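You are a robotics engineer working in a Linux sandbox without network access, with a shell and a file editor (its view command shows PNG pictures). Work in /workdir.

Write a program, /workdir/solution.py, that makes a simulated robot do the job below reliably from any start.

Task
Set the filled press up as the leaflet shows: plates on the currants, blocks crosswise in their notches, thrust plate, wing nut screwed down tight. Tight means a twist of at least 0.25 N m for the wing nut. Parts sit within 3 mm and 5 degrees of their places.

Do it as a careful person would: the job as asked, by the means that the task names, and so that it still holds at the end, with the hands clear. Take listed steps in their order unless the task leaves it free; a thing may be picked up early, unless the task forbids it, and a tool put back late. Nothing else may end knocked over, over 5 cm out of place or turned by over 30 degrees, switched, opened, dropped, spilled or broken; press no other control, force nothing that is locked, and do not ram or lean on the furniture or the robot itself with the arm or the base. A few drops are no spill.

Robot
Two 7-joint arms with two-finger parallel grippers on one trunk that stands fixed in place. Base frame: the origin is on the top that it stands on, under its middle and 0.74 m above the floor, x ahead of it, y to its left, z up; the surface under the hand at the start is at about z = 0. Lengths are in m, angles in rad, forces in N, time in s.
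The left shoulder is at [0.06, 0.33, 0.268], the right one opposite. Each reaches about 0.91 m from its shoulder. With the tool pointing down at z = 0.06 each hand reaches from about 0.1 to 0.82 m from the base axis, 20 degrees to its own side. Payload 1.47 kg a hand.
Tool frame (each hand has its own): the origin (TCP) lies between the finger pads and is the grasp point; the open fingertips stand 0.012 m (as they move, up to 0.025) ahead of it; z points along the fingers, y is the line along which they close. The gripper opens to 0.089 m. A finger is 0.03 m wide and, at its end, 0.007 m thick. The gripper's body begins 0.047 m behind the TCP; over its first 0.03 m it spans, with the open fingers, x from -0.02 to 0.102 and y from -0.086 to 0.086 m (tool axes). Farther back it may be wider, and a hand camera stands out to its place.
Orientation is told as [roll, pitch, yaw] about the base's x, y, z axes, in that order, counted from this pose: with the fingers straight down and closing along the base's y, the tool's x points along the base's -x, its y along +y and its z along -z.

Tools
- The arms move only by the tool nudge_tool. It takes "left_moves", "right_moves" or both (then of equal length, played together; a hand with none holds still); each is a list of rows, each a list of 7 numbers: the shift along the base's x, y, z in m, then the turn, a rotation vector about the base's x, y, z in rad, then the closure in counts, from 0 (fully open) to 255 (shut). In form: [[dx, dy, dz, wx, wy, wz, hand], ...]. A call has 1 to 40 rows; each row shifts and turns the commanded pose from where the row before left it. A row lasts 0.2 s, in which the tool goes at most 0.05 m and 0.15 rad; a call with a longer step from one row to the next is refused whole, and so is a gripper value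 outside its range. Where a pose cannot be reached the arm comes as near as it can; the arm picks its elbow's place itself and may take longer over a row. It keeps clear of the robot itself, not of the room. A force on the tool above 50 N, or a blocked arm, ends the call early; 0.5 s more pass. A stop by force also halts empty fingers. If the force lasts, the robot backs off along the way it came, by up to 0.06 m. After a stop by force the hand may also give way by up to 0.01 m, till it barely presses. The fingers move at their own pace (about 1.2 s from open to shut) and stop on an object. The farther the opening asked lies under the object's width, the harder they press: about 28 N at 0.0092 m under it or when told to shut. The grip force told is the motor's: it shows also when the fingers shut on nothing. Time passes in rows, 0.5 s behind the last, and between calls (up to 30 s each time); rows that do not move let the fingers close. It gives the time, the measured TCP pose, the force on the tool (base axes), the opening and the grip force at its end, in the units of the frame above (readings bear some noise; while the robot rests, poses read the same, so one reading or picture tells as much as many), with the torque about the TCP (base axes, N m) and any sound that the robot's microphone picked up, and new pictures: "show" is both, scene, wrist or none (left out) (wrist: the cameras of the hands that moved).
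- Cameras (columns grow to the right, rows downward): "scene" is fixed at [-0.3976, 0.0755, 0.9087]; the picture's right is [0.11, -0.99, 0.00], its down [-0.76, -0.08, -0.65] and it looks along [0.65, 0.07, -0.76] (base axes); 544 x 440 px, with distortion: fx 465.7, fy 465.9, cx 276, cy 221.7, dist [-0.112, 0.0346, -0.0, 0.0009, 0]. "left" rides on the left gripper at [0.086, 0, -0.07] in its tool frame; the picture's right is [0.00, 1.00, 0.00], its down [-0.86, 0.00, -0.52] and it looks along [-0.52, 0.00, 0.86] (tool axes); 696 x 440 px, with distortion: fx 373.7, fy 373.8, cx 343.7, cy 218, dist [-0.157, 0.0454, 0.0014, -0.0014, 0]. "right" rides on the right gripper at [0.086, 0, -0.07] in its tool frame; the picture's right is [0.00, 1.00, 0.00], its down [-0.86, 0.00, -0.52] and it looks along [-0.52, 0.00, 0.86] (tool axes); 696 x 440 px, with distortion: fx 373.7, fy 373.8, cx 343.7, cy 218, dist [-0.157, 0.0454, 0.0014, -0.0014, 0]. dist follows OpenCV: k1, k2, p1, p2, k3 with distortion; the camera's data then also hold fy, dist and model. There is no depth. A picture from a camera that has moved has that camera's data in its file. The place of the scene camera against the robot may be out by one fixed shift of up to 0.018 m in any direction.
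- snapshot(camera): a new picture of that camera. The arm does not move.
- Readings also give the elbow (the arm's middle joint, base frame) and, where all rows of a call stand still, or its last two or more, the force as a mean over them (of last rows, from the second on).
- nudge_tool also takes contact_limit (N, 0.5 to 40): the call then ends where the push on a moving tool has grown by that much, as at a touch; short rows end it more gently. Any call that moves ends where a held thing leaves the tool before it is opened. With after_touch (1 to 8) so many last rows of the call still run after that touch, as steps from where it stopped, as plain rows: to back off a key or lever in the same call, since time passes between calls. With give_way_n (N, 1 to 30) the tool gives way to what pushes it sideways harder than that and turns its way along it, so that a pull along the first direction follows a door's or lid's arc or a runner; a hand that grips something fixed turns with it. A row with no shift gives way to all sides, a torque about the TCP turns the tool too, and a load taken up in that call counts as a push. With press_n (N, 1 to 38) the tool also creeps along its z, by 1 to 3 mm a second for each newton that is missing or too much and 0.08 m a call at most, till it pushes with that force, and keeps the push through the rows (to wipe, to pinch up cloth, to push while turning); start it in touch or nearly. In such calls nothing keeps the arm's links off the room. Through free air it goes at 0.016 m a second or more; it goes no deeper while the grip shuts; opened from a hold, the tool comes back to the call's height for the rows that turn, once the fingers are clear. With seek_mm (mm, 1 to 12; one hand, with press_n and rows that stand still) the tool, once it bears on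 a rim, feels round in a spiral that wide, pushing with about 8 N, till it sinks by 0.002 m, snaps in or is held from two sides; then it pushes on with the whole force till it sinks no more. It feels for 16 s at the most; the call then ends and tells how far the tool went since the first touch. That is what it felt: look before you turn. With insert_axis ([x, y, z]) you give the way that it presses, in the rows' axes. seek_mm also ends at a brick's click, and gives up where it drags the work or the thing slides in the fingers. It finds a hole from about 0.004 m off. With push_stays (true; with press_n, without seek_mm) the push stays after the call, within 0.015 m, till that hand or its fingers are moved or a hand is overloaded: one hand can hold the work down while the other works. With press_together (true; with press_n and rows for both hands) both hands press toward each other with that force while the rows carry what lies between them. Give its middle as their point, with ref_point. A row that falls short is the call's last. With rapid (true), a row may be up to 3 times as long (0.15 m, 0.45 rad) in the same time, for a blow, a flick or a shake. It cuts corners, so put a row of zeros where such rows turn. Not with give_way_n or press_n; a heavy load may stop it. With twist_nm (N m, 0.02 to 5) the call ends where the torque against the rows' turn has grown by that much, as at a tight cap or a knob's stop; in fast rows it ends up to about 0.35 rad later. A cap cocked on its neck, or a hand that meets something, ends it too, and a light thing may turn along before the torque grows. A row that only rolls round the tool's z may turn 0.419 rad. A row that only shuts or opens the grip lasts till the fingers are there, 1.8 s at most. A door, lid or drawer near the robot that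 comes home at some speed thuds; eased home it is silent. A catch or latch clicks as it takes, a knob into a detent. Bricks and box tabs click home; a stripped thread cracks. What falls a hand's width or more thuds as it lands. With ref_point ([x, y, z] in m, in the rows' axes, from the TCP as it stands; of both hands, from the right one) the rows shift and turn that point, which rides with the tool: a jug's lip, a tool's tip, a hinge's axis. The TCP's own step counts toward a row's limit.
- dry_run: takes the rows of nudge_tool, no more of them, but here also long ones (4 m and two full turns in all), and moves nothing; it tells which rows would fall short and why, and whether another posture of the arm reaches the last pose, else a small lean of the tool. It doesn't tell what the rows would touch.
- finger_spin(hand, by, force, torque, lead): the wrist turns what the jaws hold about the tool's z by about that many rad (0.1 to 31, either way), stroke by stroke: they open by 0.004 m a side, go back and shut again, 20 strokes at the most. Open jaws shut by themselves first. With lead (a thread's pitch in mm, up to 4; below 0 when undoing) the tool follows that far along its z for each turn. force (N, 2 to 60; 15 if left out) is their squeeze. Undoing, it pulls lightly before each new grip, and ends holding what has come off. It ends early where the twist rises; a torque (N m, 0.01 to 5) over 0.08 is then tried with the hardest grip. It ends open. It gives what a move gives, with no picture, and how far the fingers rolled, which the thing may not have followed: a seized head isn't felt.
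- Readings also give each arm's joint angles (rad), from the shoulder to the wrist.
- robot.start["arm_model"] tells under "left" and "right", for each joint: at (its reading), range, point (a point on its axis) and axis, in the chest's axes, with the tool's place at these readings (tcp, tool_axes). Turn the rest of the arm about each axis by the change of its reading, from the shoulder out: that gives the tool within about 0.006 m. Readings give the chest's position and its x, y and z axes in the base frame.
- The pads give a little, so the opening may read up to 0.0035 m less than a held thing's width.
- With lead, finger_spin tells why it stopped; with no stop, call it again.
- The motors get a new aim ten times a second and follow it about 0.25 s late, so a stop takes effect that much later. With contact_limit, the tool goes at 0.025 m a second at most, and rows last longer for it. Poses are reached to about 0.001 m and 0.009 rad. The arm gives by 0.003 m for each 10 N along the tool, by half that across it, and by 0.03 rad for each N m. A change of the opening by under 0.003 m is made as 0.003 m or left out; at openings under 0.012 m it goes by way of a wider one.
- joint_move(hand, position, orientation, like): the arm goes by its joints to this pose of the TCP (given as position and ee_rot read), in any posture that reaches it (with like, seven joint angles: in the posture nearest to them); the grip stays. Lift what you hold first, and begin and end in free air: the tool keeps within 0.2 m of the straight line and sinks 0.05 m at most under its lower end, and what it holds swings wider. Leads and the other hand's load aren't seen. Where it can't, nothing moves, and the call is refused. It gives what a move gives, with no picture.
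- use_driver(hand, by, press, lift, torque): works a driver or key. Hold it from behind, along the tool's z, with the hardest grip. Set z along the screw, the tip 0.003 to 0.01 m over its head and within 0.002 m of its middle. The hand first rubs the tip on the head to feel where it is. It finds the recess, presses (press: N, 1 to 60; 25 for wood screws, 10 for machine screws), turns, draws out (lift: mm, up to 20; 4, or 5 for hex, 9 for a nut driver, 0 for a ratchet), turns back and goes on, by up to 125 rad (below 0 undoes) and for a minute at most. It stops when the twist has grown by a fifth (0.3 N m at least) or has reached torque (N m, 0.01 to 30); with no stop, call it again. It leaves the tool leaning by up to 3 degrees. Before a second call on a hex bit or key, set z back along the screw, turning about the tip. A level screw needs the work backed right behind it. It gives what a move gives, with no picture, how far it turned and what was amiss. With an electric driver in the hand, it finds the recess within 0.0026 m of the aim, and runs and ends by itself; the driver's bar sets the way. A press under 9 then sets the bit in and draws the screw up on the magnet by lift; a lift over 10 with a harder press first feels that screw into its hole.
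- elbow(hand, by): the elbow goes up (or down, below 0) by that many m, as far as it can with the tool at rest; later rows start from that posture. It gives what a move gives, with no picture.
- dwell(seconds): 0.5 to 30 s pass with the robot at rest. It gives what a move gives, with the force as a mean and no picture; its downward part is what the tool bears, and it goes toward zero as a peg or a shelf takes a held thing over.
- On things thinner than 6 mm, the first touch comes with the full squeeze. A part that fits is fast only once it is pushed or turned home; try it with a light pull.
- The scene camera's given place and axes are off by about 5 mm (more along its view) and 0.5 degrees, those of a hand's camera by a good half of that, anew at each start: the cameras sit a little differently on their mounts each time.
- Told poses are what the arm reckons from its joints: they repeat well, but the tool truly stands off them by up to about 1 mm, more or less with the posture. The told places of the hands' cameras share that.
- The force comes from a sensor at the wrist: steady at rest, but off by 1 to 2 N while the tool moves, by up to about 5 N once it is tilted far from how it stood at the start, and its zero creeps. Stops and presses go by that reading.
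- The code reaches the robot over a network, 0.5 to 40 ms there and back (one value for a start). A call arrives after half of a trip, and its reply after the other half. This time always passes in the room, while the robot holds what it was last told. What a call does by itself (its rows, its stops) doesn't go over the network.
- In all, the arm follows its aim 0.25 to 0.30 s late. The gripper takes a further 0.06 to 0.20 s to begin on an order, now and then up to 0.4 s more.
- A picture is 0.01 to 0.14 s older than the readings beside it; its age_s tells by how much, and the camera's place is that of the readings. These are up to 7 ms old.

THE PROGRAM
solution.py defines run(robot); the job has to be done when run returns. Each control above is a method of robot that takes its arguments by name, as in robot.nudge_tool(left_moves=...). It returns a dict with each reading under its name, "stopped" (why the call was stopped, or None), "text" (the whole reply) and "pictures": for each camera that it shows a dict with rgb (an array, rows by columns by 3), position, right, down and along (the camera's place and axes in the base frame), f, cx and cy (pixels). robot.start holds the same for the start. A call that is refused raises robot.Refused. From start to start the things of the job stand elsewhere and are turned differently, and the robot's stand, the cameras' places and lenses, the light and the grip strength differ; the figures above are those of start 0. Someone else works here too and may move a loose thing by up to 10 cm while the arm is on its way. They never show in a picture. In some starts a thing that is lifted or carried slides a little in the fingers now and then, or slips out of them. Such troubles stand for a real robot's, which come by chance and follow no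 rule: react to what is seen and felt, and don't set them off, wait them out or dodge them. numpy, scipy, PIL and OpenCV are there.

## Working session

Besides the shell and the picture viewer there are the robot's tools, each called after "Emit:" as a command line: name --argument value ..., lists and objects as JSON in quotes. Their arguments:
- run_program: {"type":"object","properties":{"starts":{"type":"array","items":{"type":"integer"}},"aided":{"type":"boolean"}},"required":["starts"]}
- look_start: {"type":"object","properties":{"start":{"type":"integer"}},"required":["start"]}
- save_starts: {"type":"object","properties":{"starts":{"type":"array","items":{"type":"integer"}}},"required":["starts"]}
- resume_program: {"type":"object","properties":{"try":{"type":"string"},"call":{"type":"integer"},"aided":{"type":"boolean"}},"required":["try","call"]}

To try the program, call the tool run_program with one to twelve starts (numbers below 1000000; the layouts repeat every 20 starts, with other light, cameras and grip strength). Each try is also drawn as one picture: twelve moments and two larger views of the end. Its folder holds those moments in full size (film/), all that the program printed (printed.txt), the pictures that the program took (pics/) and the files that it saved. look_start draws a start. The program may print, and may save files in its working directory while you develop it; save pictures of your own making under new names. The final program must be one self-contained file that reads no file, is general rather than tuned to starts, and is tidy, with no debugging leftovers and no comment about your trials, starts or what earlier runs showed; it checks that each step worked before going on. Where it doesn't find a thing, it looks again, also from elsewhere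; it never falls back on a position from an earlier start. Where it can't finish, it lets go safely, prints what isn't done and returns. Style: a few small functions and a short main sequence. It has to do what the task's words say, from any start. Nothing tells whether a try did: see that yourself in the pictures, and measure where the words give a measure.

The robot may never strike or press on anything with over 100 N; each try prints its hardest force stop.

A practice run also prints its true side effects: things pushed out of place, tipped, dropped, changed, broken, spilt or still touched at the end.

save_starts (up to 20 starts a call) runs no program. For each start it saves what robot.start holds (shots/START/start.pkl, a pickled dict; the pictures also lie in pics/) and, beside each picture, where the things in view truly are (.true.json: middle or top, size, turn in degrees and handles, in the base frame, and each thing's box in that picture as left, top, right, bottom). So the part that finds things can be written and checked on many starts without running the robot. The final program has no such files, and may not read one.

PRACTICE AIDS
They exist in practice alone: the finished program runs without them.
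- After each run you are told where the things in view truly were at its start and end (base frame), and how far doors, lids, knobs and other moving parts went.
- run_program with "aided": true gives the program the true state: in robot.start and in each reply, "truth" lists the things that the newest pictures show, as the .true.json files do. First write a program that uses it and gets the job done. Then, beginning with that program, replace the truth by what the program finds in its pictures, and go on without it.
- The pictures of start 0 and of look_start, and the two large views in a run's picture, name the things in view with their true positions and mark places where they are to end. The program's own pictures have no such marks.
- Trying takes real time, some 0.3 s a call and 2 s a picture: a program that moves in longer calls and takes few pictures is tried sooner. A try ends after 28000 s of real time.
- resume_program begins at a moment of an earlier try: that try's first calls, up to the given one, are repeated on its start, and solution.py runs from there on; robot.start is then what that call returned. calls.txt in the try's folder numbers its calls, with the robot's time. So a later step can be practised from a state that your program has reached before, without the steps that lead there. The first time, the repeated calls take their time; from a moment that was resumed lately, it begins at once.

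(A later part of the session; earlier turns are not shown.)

```bash
cd /workdir && wc -l src/*.py dev/*.py && cat src/a_geometry.py src/b_things.py
```

```text
  123 src/a_geometry.py
  167 src/b_things.py
  197 src/c_vision.py
   93 src/d_arm.py
  181 src/e_motion.py
  189 src/f_bench.py
  180 src/g_handling.py
  198 src/h_task.py
   54 dev/base.py
    9 dev/build.py
   38 dev/debug.py
   53 dev/dims.py
   64 dev/fake.py
  153 dev/g_task_old.py
   44 dev/geo.py
   20 dev/kin0.py
   36 dev/load.py
   15 dev/mont.py
    5 dev/resume.py
 1819 total
"""Sets up a filled basket press: two plates, three crosswise layers of blocks, thrust plate, wing nut.

Poses are 4 x 4 matrices in the base frame. A part's frame lies in the middle of its underside (a plate's
under its batten), x along its length. The press's frame has x along the split between the plates.
"""
import collections
import contextlib
import itertools

import cv2
import numpy as np
from scipy.sparse.csgraph import dijkstra
from scipy.spatial import ConvexHull
from scipy.spatial.transform import Rotation


class Trouble(Exception):
    """A step did not work."""


# ---------------------------------------------------------------- geometry

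def pose(x=0.0, y=0.0, z=0.0, yaw=0.0, pitch=0.0, roll=0.0):
    matrix = np.eye(4)
    matrix[:3, :3] = Rotation.from_euler('xyz', [roll, pitch, yaw]).as_matrix()
    matrix[:3, 3] = x, y, z
    return matrix


def numbers(matrix):
    """The inverse of pose(): x, y, z, yaw, pitch, roll."""
    return np.r_[matrix[:3, 3], Rotation.from_matrix(matrix[:3, :3]).as_euler('xyz')[::-1]]


def carry(matrix, points):
    return np.asarray(points) @ matrix[:3, :3].T + matrix[:3, 3]


def step_between(a, b):
    """The shift and the rotation vector, in base axes, that lead from pose a to pose b."""
    return np.r_[b[:3, 3] - a[:3, 3], Rotation.from_matrix(b[:3, :3] @ a[:3, :3].T).as_rotvec()]


def shifted(matrix, shift):
    return pose(*shift) @ matrix


def unit(vector):
    return vector / norm(vector)


def all_round(count, turns=1):
    return np.arange(count) * 2 * np.pi / count / turns


inv, norm = np.linalg.inv, np.linalg.norm
HALF_TURN, FLIP = pose(yaw=np.pi), pose(roll=np.pi)
DOWN = np.diag([-1.0, 1.0, -1.0, 1.0])      # the tool with its fingers straight down, at yaw 0


def rectangle(x0, x1, y0, y1, z):
    return np.array([[x0, y0, z], [x1, y0, z], [x1, y1, z], [x0, y1, z]])


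def arc(radius, z, start=0.0, end=2 * np.pi, count=33):
    angles = np.linspace(start, end, count)
    return np.c_[radius * np.cos(angles), radius * np.sin(angles), np.full(count, z)]


def solid(*corners):
    """A convex body, as the rows (nx, ny, nz, d) of its faces."""
    return np.unique(ConvexHull(np.vstack(corners)).equations.round(6), axis=0)


def box(x0, x1, y0, y1, z0, z1):
    return solid(rectangle(x0, x1, y0, y1, z0), rectangle(x0, x1, y0, y1, z1))


def cylinder(radius, z0, z1):
    return solid(arc(radius, z0, count=21), arc(radius, z1, count=21))


def placed(matrix, solids):
    back = inv(matrix)
    return [faces @ back for faces in solids]


def distance(points, solids):
    """How far each point lies outside the solids, at least."""
    flat = points.reshape(-1, 3).T
    return np.min([(faces[:, :3] @ flat + faces[:, 3:]).max(0) for faces in solids], axis=0).reshape(points.shape[:-1])


def hidden(eye, points, solids):
    """Which points lie behind one of the solids, seen from the eye."""
    result = np.zeros(len(points), bool)
    for faces in solids:
        height, rate = faces[:, :3] @ eye + faces[:, 3], (points - eye) @ faces[:, :3].T
        crossing = -height / np.where(abs(rate) < 1e-9, 1e-9, rate)
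        enter, leave = np.where(rate <= -1e-9, crossing, 0).max(1), np.where(rate <= -1e-9, 1, crossing).min(1)
        result |= (enter < leave) & (enter < 0.995)
    return result


def edges(path, spacing=0.002, closed=False):
    """Points along an edge of a face that looks up, each with one just ahead and one just above it.

    The brighter side is on the path's left.
    """
    path = np.vstack([path, path[:1]]) if closed else np.asarray(path, float)
    triples = []
    for a, b in zip(path[:-1], path[1:]):
        count = max(1, int(norm(b - a) / spacing))
        points = a + np.outer((np.arange(count) + 0.5) / count, b - a)
        triples.append(np.stack([points, points + unit(b - a) * 1e-4, points + [0, 0, 1e-4]], axis=1))
    return np.vstack(triples)


def beside(outline, *gaps):
    """Points that run round a closed anticlockwise outline at these gaps, inside it for gaps below zero."""
    triples = edges(outline, closed=True)
    outward = np.cross(triples[:, 1] - triples[:, 0], [0, 0, 1e4])
    return np.vstack([triples[:, 0] + gap * outward for gap in gaps])


# ---------------------------------------------------------------- the things

CURRANTS, RIM, SPINDLE_TOP = 0.124, 0.1345, 0.233       # heights above the table
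NOTCH = 0.032       # from a bar's middle to each notch, and from the spindle to each bar
LAP = 0.010         # how far two crossed bars sink into each other

# The tool's pose in a held part's frame, the part's width there, and how far the fingers lean sideways as they take it.
Grip = collections.namedtuple('Grip', 'hold width lean')


def grips_on(face, width, depth):
    """Straight, pitched and leaning grips from above a face, with the fingertips this deep below it."""
    slants = [(0, 0)] + [(sign * pitch, sign * lean) for sign in (1, -1) for pitch, lean in ((0.45, 0), (0.9, 0), (0, 0.3))]
    return [Grip(face @ pose(0, 0, 0.025 * np.cos(pitch) + 0.015 * abs(np.sin(pitch)) - depth, yaw, pitch) @ DOWN, width, lean)
            for yaw in (0, np.pi) for pitch, lean in slants]


class Kind:
    """What is known about one sort of part: its looks, its shape, how it can lie and how it can be taken.

    holds are the grips that fit into the press, tops those from its upper side; slack is how far x, y, z
    and the tilt may be off in the press.
    """

    def __init__(self, name, colour, height, turns, lines, solids, lies, holds, grips, slack):
        self.name, self.colour, self.height, self.solids, self.slack = name, colour, height, solids, slack
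        self.edges, self.round = np.vstack(lines), turns > 2
        self.turns = [pose(yaw=yaw) for yaw in all_round(turns)]
        self.holds = [Grip(turn @ hold @ HALF_TURN @ DOWN, grips[0].width, lean)
                      for turn in self.turns for hold in holds for lean in (0, 0.15, -0.15)]
        self.grips = [grip._replace(hold=turn @ grip.hold) for turn in self.turns for grip in grips]
        self.tops = [grip for grip in self.grips if grip.hold[2, 2] < -0.5]
        self.points = self.edges[::len(self.edges) // 40, 0]
        self.rests = [self.rest(pose(pitch=pitch, roll=roll)) for pitch, roll in np.radians([(0, 0)] + lies)]

    def rest(self, attitude):
        """The part's pose when it lies on the table in this attitude, and its colour pattern from above."""
        points = carry(attitude, self.edges[:, 0])
        lift = [0, 0, -points[:, 2].min()]
        outline = points[ConvexHull(points[:, :2]).vertices] + lift
        outline[:, 2] = outline[:, 2].mean()
        return shifted(attitude, lift), [(self.colour, beside(outline, -0.003), 1),
                                         (self.colour, beside(outline, 0.012, 0.02), -1)]


def bar_top(top, chamfer=0.0015):
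    """The edges of a bar's upper side: round its faces, along its notches and under their chamfers."""
    inner, outer = 0.0212 - chamfer, 0.0428 + chamfer
    lines = [edges(rectangle(x0, x1, -0.01, 0.01, top), closed=True)
             for x0, x1 in ((-0.055, -outer), (-inner, inner), (outer, 0.055))]
    for side, x in itertools.product((1, -1), (NOTCH, -NOTCH)):
        lines.append(edges([[side * (x + end), -side * 0.01, top - 0.005] for end in (-0.008, 0.008)]))
        if chamfer:
            lines.append(edges([[side * (x + 0.0108), side * y, top - chamfer] for y in (0.01, -0.01)]))
    return np.vstack(lines)


def bar_solids(top, bottom):
    pieces = [(-0.0548, -0.044), (-0.02, 0.02), (0.044, 0.0548)]
    return ([box(-0.0548, 0.0548, -0.0098, 0.0098, bottom, top - 0.0053)]
            + [box(x0, x1, -0.0098, 0.0098, 0.0003, top - 0.0003) for x0, x1 in pieces])


def flanks(profile, half):
    """The edges of the upright sides, at y = +-half, of a part whose right half has this (x, z) profile in mm."""
    path = np.c_[np.array(profile) / 1000, [half] * len(profile)]
    side = carry(pose(roll=np.pi / 2), np.vstack([edges(path), edges(path[::-1] * [-1, 1, 1])]))
    return np.vstack([side, carry(HALF_TURN, side)])


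def half_disc(z, less=0.0):
    return arc(0.069 - less, z, 0.015, np.pi - 0.015, 15) - [0, NOTCH, 0]


CUT_OUT = [[-0.069, -0.031], [-0.0097, -0.031], [-0.0097, -0.0226], [0.0097, -0.0226], [0.0097, -0.031]]
DISC = np.vstack([np.c_[CUT_OUT, [0] * 5], half_disc(0)[:-1]])
PLATE = Kind(
    'pressing plate', 'wood', 0.032, 1,
    [bar_top(0.032), edges(DISC + [0, 0, 0.012], closed=True), carry(FLIP, edges(DISC[::-1] * [1, -1, 1], closed=True))],
    bar_solids(0.032, 0.01) + [solid(half_disc(0.0003, 0.001), half_disc(0.0117, 0.001))],
    lies=[(0, 180), (0, 136), (0, 90), (0, 216)], holds=[pose(-0.039, 0, 0.043), pose(0.039, 0, 0.043, np.pi)],
    grips=sum((grips_on(pose(x, 0, 0.032), 0.02, 0.016) for x in (0, -0.039, 0.039)), [])
    + grips_on(pose(0, 0.003) @ FLIP, 0.068, 0.012) + grips_on(pose(0, 0.037, 0.006, roll=-np.pi / 2), 0.012, 0.02)
    + grips_on(pose(0.035, -0.031, 0.006, roll=np.pi / 2), 0.012, 0.016),
    slack=(0.0018, 0.0014, 0.008, 0.045))

PROFILE = [(0, 0), (21.2, 0), (21.2, 5), (42.8, 5), (42.8, 0), (55, 0), (55, 24), (44.3, 24), (42.8, 22.5), (42.8, 19),
           (21.2, 19), (21.2, 22.5), (19.7, 24), (0, 24)]
BLOCK = Kind(
    'press block', 'wood', 0.024, 2,
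    [bar_top(0.024), carry(FLIP, bar_top(0, 0)), flanks(PROFILE, 0.01)], bar_solids(0.024, 0.0053),
    lies=[(0, 90), (0, 180), (90, 0)], holds=[pose(-0.038, 0, 0.0375)],
    grips=sum((grips_on(pose(x, 0, 0.012, roll=roll) @ pose(z=0.022 - width / 2), width, 0.016)
               for roll, width in zip(all_round(4), (0.02, 0.024) * 2) for x in (0, -0.042)), []),
    slack=(0.0028, 0.0028, 0.0022, 0.045))

THRUST = Kind(
    'thrust plate', 'dark', 0.018, 12,
    [edges(arc(0.044, 0.005)), edges(arc(0.009, 0.018)), carry(FLIP, edges(arc(0.044, 0)))],
    [cylinder(0.043, 0.0003, 0.0047), cylinder(0.0175, 0.0003, 0.0177)],
    lies=[], holds=[pose(z=0.0315)], grips=grips_on(pose(z=0.018), 0.036, 0.012)[:3], slack=(0.0028, 0.0028, 0.003, 0.06))

NUT_HALF = np.vstack([edges(arc(0.016, 0.025, 0.5, 2.64, 11)), edges(rectangle(0.029, 0.042, -0.004, 0.004, 0.037))])
NUT = Kind(
    'wing nut', 'red', 0.037, 2,
    [NUT_HALF, carry(HALF_TURN, NUT_HALF), edges(arc(0.0082, 0.027)[::-1]), carry(FLIP, edges(arc(0.016, 0))),
     carry(FLIP, edges(arc(0.0082, 0)[::-1])), flanks([(16, 9.5), (41, 16), (43.5, 35), (41, 37), (29, 37), (16, 27)], 0.004),
     flanks([(16, 1), (16, 9)], 0)],
    [cylinder(0.015, 0.0003, 0.024), box(-0.041, 0.041, -0.0035, 0.0035, 0.016, 0.026),
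     box(0.028, 0.041, -0.0035, 0.0035, 0.016, 0.0367), box(-0.041, -0.028, -0.0035, 0.0035, 0.016, 0.0367)],
    lies=[(16, 90), (-16, 90), (0, 140), (0, 180)], holds=[pose(z=0.031)],
    grips=grips_on(pose(z=0.027), 0.032, 0.02) + grips_on(pose(0.036, 0, 0.037), 0.008, 0.017) + grips_on(FLIP, 0.032, 0.014)
    + grips_on(pose(0, -0.016, 0.0135, roll=np.pi / 2), 0.027, 0.022),
    slack=(0.0028, 0.0028, 0.016, 0.08))
KINDS = PLATE, BLOCK, THRUST, NUT


class Part:
    """One part. It is not sure if it has fallen, or if it was not clearly seen."""

    def __init__(self, kind, place, sure=True):
        self.kind, self.place, self.sure = kind, place, sure

    def points(self):
        return carry(self.place, self.kind.points)

    def solids(self):
        return placed(self.place, self.kind.solids)

    def overlaps(self, other):
        points = self.points()
        return distance(0.55 * points + 0.45 * points.mean(0), other.solids()).min() < -0.001

    def sits_in(self, slot):
        off = inv(slot) @ self.place
        askew = abs(off[1, 0]) if self.kind.colour == 'wood' else 0
        facing = off[0, 0] > 0 or self.kind is not PLATE
        return facing and (abs(np.r_[off[:3, 3], max(np.arccos(min(off[2, 2], 1)), askew)]) < self.kind.slack).all()


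STAVES = np.vstack([carry(pose(yaw=turn * np.pi / 10), edges(rectangle(0.0712, 0.079, -0.0094, 0.0094, RIM), 0.003, True))
                    for turn in range(20)])
SPINDLE = solid(*(arc(radius, z, count=21) for radius, z in ((0.009, 0), (0.009, SPINDLE_TOP - 0.004), (0.005, SPINDLE_TOP))))
PRESS = [SPINDLE, cylinder(0.086, 0, CURRANTS), cylinder(0.1, 0, 0.062), box(-0.118, 0.118, -0.013, 0.013, 0, 0.03),
         box(-0.013, 0.013, -0.118, 0.118, 0, 0.03)] + placed(pose(0.1, 0.1), [cylinder(0.04, 0, 0.046)])
PRESS_PATTERN = [('red', np.vstack([arc(radius, RIM - 0.01) for radius in (0.03, 0.045, 0.06)]), 0.7),
                 ('red', arc(0.075, RIM, count=60), -0.5), ('wood', arc(0.075, RIM, count=60), 0.5),
                 ('wood', arc(0.125, RIM, count=60), -0.2)]
SPOUT = np.linspace([0.073, 0.073, 0.04], [0.086, 0.086, 0.04], 9)
FEET = np.vstack([arc(radius, 0.004, turn - 0.07, turn + 0.07, 5) for radius in (0.1, 0.11) for turn in np.arange(4) * np.pi / 2])
SPOUT_PATTERN = [('red', SPOUT, 0.5), ('red', FEET, 0.4), ('paper', arc(0.033, 0.024) + [0.1, 0.1, 0], 0.3)]

LEAFLET = solid(rectangle(-0.225, 0.225, -0.11, 0.112, 0), rectangle(-0.225, 0.225, -0.11, -0.08, 0.27))
LEAFLET_PATTERN = [('paper', np.linspace([x0, 0.097 - 0.727 * z, z], [x1, 0.097 - 0.727 * z, z], 30), weight)
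                   for x0, x1, z, weight in (
                       (-0.2, 0.2, 0.115, 0.4), (-0.2, -0.03, 0.235, 0.15), (-0.2, 0.2, -0.02, -0.15),
                       (-0.075, -0.06, 0.055, 0.15), (0.05, 0.065, 0.055, 0.15), (0.11, 0.14, 0.055, 0.15),
                       (-0.17, -0.11, 0.055, -0.3), (-0.035, 0.015, 0.055, -0.3), (0.145, 0.185, 0.165, -0.15),
                       (-0.24, -0.225, 0.115, -0.05), (0.225, 0.24, 0.115, -0.05))]
WALL = box(-2, 2, -0.1, -0.02, -1, 0.545)       # stands a little behind the table's edge
WALL_PATTERN = [('wood', np.linspace([-0.4, y, 0], [0.4, y, 0], 100), weight)
                for y, weight in ((-0.15, 0.25), (-0.08, 0.25), (-0.03, 0.25), (-0.006, 0.25), (0.006, -0.5), (0.03, -0.5))]
TABLE = box(-2, 2, -2, 2, -1, 0)
MAST = [cylinder(0.053, 0, 0.06), box(-0.11, 0.076, -0.029, 0.029, 0.06, 0.105),        # the robot's camera post
        solid(arc(0.025, 0.1) + [-0.012, 0, 0], arc(0.04, 0.9) + [-0.2, 0, 0])]
```

```bash
cd /workdir && cat src/c_vision.py src/d_arm.py
```

```text
# ---------------------------------------------------------------- seeing

ROUND_BALL = np.vstack([arc(np.cos(rise), np.sin(rise), count=11) for rise in np.linspace(-1.3, 1.3, 6)])


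def colour_channels(rgb, free):
    """How much each pixel looks like each material, and pictures in which each material's top is bright.

    Colours are taken relative to the picture's greys, which are mostly the table.
    """
    smooth = cv2.GaussianBlur(rgb.astype(np.float32), (0, 0), 0.8) + 4
    r, g, b = cv2.split(smooth)
    total = r + g + b
    grey = smooth[(abs(r - b + 0.02 * total) < 0.06 * total) & (abs(r - g) < 0.05 * total) & (total > 170) & free]
    r, g, b = cv2.split(smooth / np.float32(np.percentile(grey, 40, axis=0) if len(grey) > 2000 else 125))
    total = r + g + b
    return {'wood': np.clip(((r - b) / total - 0.07) / 0.05, 0, 1) * (g - b > 0.25 * (r - b)),
            'red': np.clip(((r - g) / total - 0.14) / 0.06, 0, 1),
            'dark': np.clip(np.log(3 / total) / 0.5, 0, 1) * (r - b < 0.06 * total),
            'paper': np.clip(np.log(total / 3), -0.1, 0.3) / 0.3,
            'wood edge': 0.3 * r + 0.7 * g - 0.7 * b, 'red edge': r - 0.8 * g, 'dark edge': -g}


def camera_of(picture):
    camera = pose(*picture['position'])
    camera[:3, :3] = Rotation.from_matrix(np.c_[picture['right'], picture['down'], picture['along']]).as_matrix()
    return camera


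class View:
    """One picture, with its camera's pose and with what the robot hides in it (solids and balls)."""

    def __init__(self, picture, camera, blind=(), balls=()):
        self.picture, self.camera, self.blind, self.channels = picture, camera, list(blind), {}
        self.free = np.zeros(picture['rgb'].shape[:2], np.uint8)
        self.free[5:-5, 5:-5] = 1
        for *middle, radius in balls:
            pixels = self.project(middle + (radius + 0.01) * ROUND_BALL)
            if (pixels > -1e3).all(1).any():
                cv2.fillConvexPoly(self.free, cv2.convexHull(pixels[pixels[:, 0] > -1e3].astype(np.int32)), 0)

    def channel(self, name):
        if not self.channels:
            self.channels = colour_channels(self.picture['rgb'], self.free > 0)
        return self.channels[name]

    def project(self, points, camera=None):
        """Pixels of points in the base frame; far outside the picture for what it cannot show."""
        local = carry(inv(self.camera if camera is None else camera), points)
        depth = np.maximum(local[..., 2], 1e-3)
        x, y = np.clip(local[..., 0] / depth, -3, 3), np.clip(local[..., 1] / depth, -3, 3)
        picture, r2 = self.picture, x * x + y * y
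        k1, k2, p1, p2 = picture['dist'][:4]
        gain = 1 + k1 * r2 + k2 * r2 * r2
        u = x * gain + 2 * p1 * x * y + p2 * (r2 + 2 * x * x)
        v = y * gain + 2 * p2 * x * y + p1 * (r2 + 2 * y * y)
        pixels = np.stack([picture['f'] * u + picture['cx'], picture['fy'] * v + picture['cy']], axis=-1)
        return np.where((local[..., 2:] > 0.02) & (r2[..., None] < 2.2), pixels, -1e3)

    def shows(self, points, solids=()):
        column, row = np.clip(self.project(points), 0, np.array(self.free.shape[::-1]) - 1).astype(int).T
        inside = self.free[row, column] > 0
        inside[inside] = ~hidden(self.camera[:3, 3], points[inside], self.blind + list(solids))
        return inside


def lookup(image, pixels):
    return cv2.remap(image, pixels.astype(np.float32), None, cv2.INTER_CUBIC,
                     borderMode=cv2.BORDER_REPLICATE)


def nearest_edges(image, pairs, reach):
    """For projected edge points: the outward normal, the way along it to the best edge, and its strength."""
    ahead = pairs[:, 1] - pairs[:, 0]
    normal = np.c_[-ahead[:, 1], ahead[:, 0]] / (norm(ahead, axis=1, keepdims=True) + 1e-12)
    ways = np.arange(-reach - 1, reach + 1.01, 0.5)
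    profile = lookup(image, pairs[:, :1] + ways[:, None] * normal[:, None])
    fall, ways = profile[:, :-2] - profile[:, 2:], ways[1:-1]
    fall = np.maximum(fall, -0.5 * fall)        # a shadow may swap an edge's bright and dark sides
    before, peak, after = fall[:, :-2], fall[:, 1:-1], fall[:, 2:]
    peak = np.where((peak >= before) & (peak > after), np.maximum(peak, 0), 0)
    best = np.arange(len(peak)), (np.sqrt(peak) * (1.3 - (ways[1:-1] / reach) ** 2)).argmax(1)
    bend = np.maximum(2 * peak[best] - before[best] - after[best], 1e-6)
    way = ways[1:-1][best[1]] + np.clip(0.25 * (after[best] - before[best]) / bend, -0.25, 0.25)
    return normal, way, peak[best]


def align(projected, images, spread, reaches):
    """The parameters at which projected(parameters) lies on the images' edges, and the share that does.

    spread tells how far from zero each parameter is likely to be; reaches are the search widths in pixels.
    """
    values, spread = np.zeros(len(spread)), np.asarray(spread, float)
    for reach in reaches:
        pairs = projected(values)
        found = [nearest_edges(image, part, reach) for image, part in zip(images, pairs)]
        normal, way, strength = (np.concatenate(column) for column in zip(*found))
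        here = np.vstack(pairs)[:, 0]
        slopes = np.transpose([((np.vstack(projected(values + nudge))[:, 0] - here) * normal).sum(1) / 1e-5
                               for nudge in 1e-5 * np.eye(len(values))]) * spread
        change = np.zeros(len(values))
        for softness in np.array([0.6, 0.4, 0.25, 0.25]) * reach:
            weight = np.clip(strength / 0.03, 0, 1) ** 2 / (1 + ((way - slopes @ change) / softness) ** 2) ** 2
            change = np.linalg.solve((slopes.T * weight) @ slopes + np.eye(len(values)),
                                     (slopes.T * weight) @ way - values / spread)
        values = values + change * spread
    return values, np.mean((abs(way - slopes @ change) < 0.9) & (strength > 0.012))


def top_view(views, channel, points, solids):
    """The channel's mean over the views at a grid of points; a middling value where none shows them."""
    total, count = np.full(points.shape[:2], 0.004), np.full(points.shape[:2], 0.01)
    for view in views:
        shown = view.shows(points.reshape(-1, 3), solids).reshape(count.shape)
        total, count = total + shown * lookup(view.channel(channel), view.project(points)), count + shown
    return (total / count).astype(np.float32)


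def search(views, pattern, middle, span, cell, yaws, solids=(), most=1):
    """The places within span of the middle that best match a pattern of (channel, level points, weight).

    Gives up to `most` pairs of score and pose, the best first.
    """
    steps = np.arange(-round(span / cell), round(span / cell) + 1) * cell
    x, y = np.meshgrid(middle[0] + steps, middle[1] + steps)
    reach = int(max(norm(points[:, :2], axis=1).max() for _, points, _ in pattern) / cell) + 2
    scores = np.zeros((len(yaws),) + x.shape, np.float32)
    for layer in {(channel, points[0, 2]) for channel, points, _ in pattern}:
        image = top_view(views, layer[0], np.dstack([x, y, np.full(x.shape, layer[1])]), solids)
        for score, yaw in zip(scores, yaws):
            kernel = np.zeros((2 * reach + 1, 2 * reach + 1), np.float32)
            for channel, points, weight in pattern:
                if (channel, points[0, 2]) == layer:
                    cells = np.rint(carry(pose(yaw=yaw), points) / cell).astype(int) + reach
                    np.add.at(kernel, (cells[:, 1], cells[:, 0]), weight / len(points))
            score += cv2.filter2D(image - 0.4, -1, kernel, borderType=cv2.BORDER_CONSTANT) + 0.4 * kernel.sum()
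    best, found = scores.max(0), []
    for _ in range(most):
        at = np.unravel_index(best.argmax(), best.shape)
        found.append((best[at], pose(x[at], y[at], 0, yaws[scores[:, at[0], at[1]].argmax()])))
        best[np.hypot(x - x[at], y - y[at]) < 0.028] = -1
    return found


def seen_edges(view, kind, place, solids):
    """The edges of those faces of a part that look at the camera; none if most of them are hidden."""
    rays = carry(inv(place), view.camera[:3, 3]) - kind.edges[:, 0]
    facing = kind.edges[((kind.edges[:, 2] - kind.edges[:, 0]) * rays).sum(1) > 0.5e-4 * norm(rays, axis=1)]
    shown = facing[view.shows(carry(place, facing[:, 0]), list(solids) + placed(place, kind.solids))]
    return shown[:, :2] if len(shown) > max(25, 0.25 * len(facing)) else []


def refine(views, kind, start, spread, solids, reaches):
    shown = [(view, pairs) for view in views for pairs in [seen_edges(view, kind, start, solids)] if len(pairs)]
    if not shown:
        return start, 0.0
    values, share = align(lambda values: [view.project(carry(start @ pose(*values), pairs)) for view, pairs in shown],
                          [view.channel(kind.colour + ' edge') for view, _ in shown], spread, reaches)
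    return start @ pose(*values), share


# How uncertain a part's pose is (x, y, z, yaw, pitch, roll), and hops that get a fit off a neighbouring edge.
SHIFTS = [pose(sign * x) for x in (0.002, 0.005, 0.009) for sign in (1, -1)]
SLIDES = SHIFTS + [pose(z=z) for z in (-0.005, -0.002, 0.002)] + [pose(pitch=a) for a in (-0.1, -0.04, 0.04, 0.1)]
SWAYS = [hop for sign in (1, -1) for hop in (pose(y=sign * 0.004), pose(yaw=sign * 0.12))]
ON_TABLE = (0.01, 0.01, 1e-6, 0.2), SHIFTS + SWAYS
IN_HAND = (0.003, 0.001, 0.002, 0.01, 0.03, 0.003), SLIDES
ANYHOW = (0.004, 0.004, 0.004, 0.06, 0.06, 0.06), SLIDES + SWAYS + [pose(roll=a) for a in (-0.25, 0.25)]


def fit(views, kind, start, freedom, solids=()):
    """The pose near start at which a part's edges lie on those in the views, and the share of them that do."""
    spread, hops = freedom
    place, share = refine(views, kind, start, spread, solids, (7, 4, 2.5, 2))
    while 0.1 < share < 0.8:
        better = max((refine(views, kind, place @ hop, spread, solids, (5, 3, 2)) for hop in hops), key=lambda f: f[1])
        if better[1] < share + 0.04:
            break
        place, share = better
    return place, share


def spot(views, kind, rest, middle, span, solids, most=10):
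    """Where parts of one kind seem to lie in one way, as (match of the colour, share of the edges, part)."""
    attitude, pattern = rest
    upright = attitude[2, 2] > 0.99
    found = []
    for match, guess in search(views, pattern, middle, span, span / 130, [0] if kind.round else all_round(60), solids, most):
        if match > 0.5 or (match > 0.3 and not upright):
            centre = pose(*pattern[0][1].mean(0)[:2])
            starts = [guess] + [guess @ centre @ HALF_TURN @ inv(centre)] * (kind is PLATE or not upright)
            place, share = max((fit(views, kind, start @ attitude, ON_TABLE if upright else ANYHOW, solids) for start in starts),
                               key=lambda fitted: fitted[1])
            found.append((match, share, Part(kind, place)))
    return found


# ---------------------------------------------------------------- the arms

# Balls that cover an arm that stands straight up: joints before the ball, place from the shoulder, radius.
ARM_BALLS = np.array([
    [0, 0, 0, -0.24, 0.065], [0, 0, 0, -0.18, 0.06], [0, 0, 0, -0.12, 0.06], [1, 0, 0, -0.06, 0.06],
    [1, 0, 0, 0, 0.07], [2, 0, 0.075, 0, 0.065], [2, 0, 0.07, 0.06, 0.06], [2, 0, 0.02, 0.12, 0.06],
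    [2, 0, 0, 0.18, 0.055], [3, 0.02, 0, 0.24, 0.055], [3, 0.053, 0, 0.293, 0.06], [4, 0.053, -0.07, 0.293, 0.065],
    [4, 0.01, -0.07, 0.34, 0.06], [4, -0.015, -0.03, 0.39, 0.055], [4, -0.025, 0, 0.44, 0.05],
    [5, -0.025, 0, 0.49, 0.05], [5, -0.025, -0.02, 0.54, 0.05], [5, -0.025, -0.05, 0.59, 0.045],
    [5, -0.025, -0.06, 0.635, 0.048], [6, -0.025, 0, 0.635, 0.05], [6, -0.1, 0, 0.63, 0.055],
    [6, -0.1, 0, 0.68, 0.05], [7, -0.1, 0, 0.73, 0.048]])


def hand_balls(opening):
    """Balls that cover the gripper and its camera, in the tool frame."""
    half, tip = opening / 2, 0.026 - 1.8 * opening ** 2
    side = [[x, half + 0.004, z, 0.008] for x in (-0.008, 0.008) for z in (tip - 0.007, tip - 0.02)]
    side += [[0, half + 0.012, -0.018, 0.016], [0, 0.035 + 0.6 * half, -0.05, 0.024], [0, 0.02, -0.1, 0.04]]
    middle = [[0, 0, -0.066, 0.028], [-0.04, 0, -0.095, 0.026], [0.05, 0, -0.09, 0.026], [0.088, 0, -0.08, 0.03]]
    return np.vstack([side, np.array(side) * [1, -1, 1, 1], middle])


def finger_solids(opening):
    """What the fingers hide from the hand's camera, in the tool frame."""
    half, tip = opening / 2, 0.027 - 1.8 * opening ** 2
    finger = [box(-0.0165, 0.0165, half, half + 0.014, tip - 0.055, tip),
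              solid(rectangle(-0.019, 0.019, half + 0.006, half + 0.022, tip - 0.036),
                    rectangle(-0.019, 0.019, 0.01, 0.048 + 0.8 * half, -0.05))]
    return finger + placed(HALF_TURN, finger)


class Linkage:
    """The kinematics of one arm. Its methods take many postures at once."""

    def __init__(self, start, hand):
        model, chest = start['arm_model'][hand], np.array(start['chest position'])
        self.range = np.array(model['range']) + [0.12, -0.12]
        self.range[3] = 0.03, self.range[3, 1] + 0.07
        self.points, self.axes = model['point'] + chest, model['axis'] / norm(model['axis'], axis=1, keepdims=True)
        tool = np.eye(4)
        tool[:3, :3] = Rotation.from_matrix(np.transpose(model['tool_axes'])).as_matrix()
        tool[:3, 3] = model['tcp'] + chest
        upright = self.links(-np.array([model['at']]))[0]
        self.points = np.array([carry(link, point) for link, point in zip(upright, self.points)])
        self.axes = np.array([link[:3, :3] @ axis for link, axis in zip(upright, self.axes)])
        self.tool, self.shoulder, self.sense = upright[7] @ tool, self.points[1], np.sign(self.axes[0, 2])

    def links(self, postures):
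        turns = np.tile(np.eye(4), (len(postures), 8, 1, 1))
        spins = Rotation.from_rotvec((postures[..., None] * self.axes).reshape(-1, 3)).as_matrix().reshape(-1, 7, 3, 3)
        turns[:, 1:, :3, :3] = spins
        turns[:, 1:, :3, 3] = self.points - np.einsum('njab,jb->nja', spins, self.points)
        for joint in range(2, 8):
            turns[:, joint] = turns[:, joint - 1] @ turns[:, joint]
        return turns

    def tools(self, postures):
        return self.links(postures)[:, 7] @ self.tool

    def balls(self, postures, on_tool):
        """The middles and the radii of the balls of the arm and of those that ride on its tool."""
        links = self.links(postures)
        middles = np.c_[ARM_BALLS[:, 1:4] * [1, self.sense, 1] + self.shoulder, np.ones(len(ARM_BALLS))]
        arm = np.einsum('nbij,bj->nbi', links[:, ARM_BALLS[:, 0].astype(int), :3], middles)
        tool = np.einsum('nij,bj->nbi', (links[:, 7] @ self.tool)[:, :3], np.c_[on_tool[:, :3], np.ones(len(on_tool))])
        return np.concatenate([arm, tool], axis=1), np.r_[ARM_BALLS[:, 4], on_tool[:, 3]]

    def solve(self, goals, postures):
        """Postures for the tool poses, from those given and with the same third joint, and which get there."""
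        goals, postures = np.asarray(goals), np.array(postures, float)
        for _ in range(40):
            links = self.links(postures)
            tools = links[:, 7] @ self.tool
            turn = Rotation.from_matrix(goals[:, :3, :3] @ tools[:, :3, :3].swapaxes(1, 2)).as_rotvec()
            error = np.c_[goals[:, :3, 3] - tools[:, :3, 3], 0.3 * turn]
            axes = np.einsum('njab,jb->nja', links[:, :7, :3, :3], self.axes) * (np.arange(7) != 2)[:, None]
            points = np.einsum('njab,jb->nja', links[:, :7, :3, :3], self.points) + links[:, :7, :3, 3]
            slopes = np.concatenate([np.cross(axes, tools[:, None, :3, 3] - points), 0.3 * axes], axis=2)
            step = (slopes @ np.linalg.solve(slopes.swapaxes(1, 2) @ slopes + 2e-4 * np.eye(6), error[..., None]))[..., 0]
            postures = np.clip(postures + step / np.maximum(1, abs(step).max(1, keepdims=True) / 0.4), *self.range.T)
            if abs(step).max() < 1e-4:
                break
        return postures, norm(error, axis=1) < 5e-4

    def guesses(self, goal):
        """Elbow-up postures to start solve() from: the arm in an upright plane, and leaning to either side."""
        sense, (dx, dy) = self.sense, goal[:2, 3] - self.shoulder[:2]
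        bearing = np.arctan2(dy, dx)
        roll = (numbers(goal @ DOWN)[3] - bearing) % (2 * np.pi) - np.pi
        return np.array([[sense * (bearing - 0.7 * lean), 0.3, sense * lean, 1.9, 0, 1, -sense * roll]
                         for lean in (0, 0.6, -0.6)])
```

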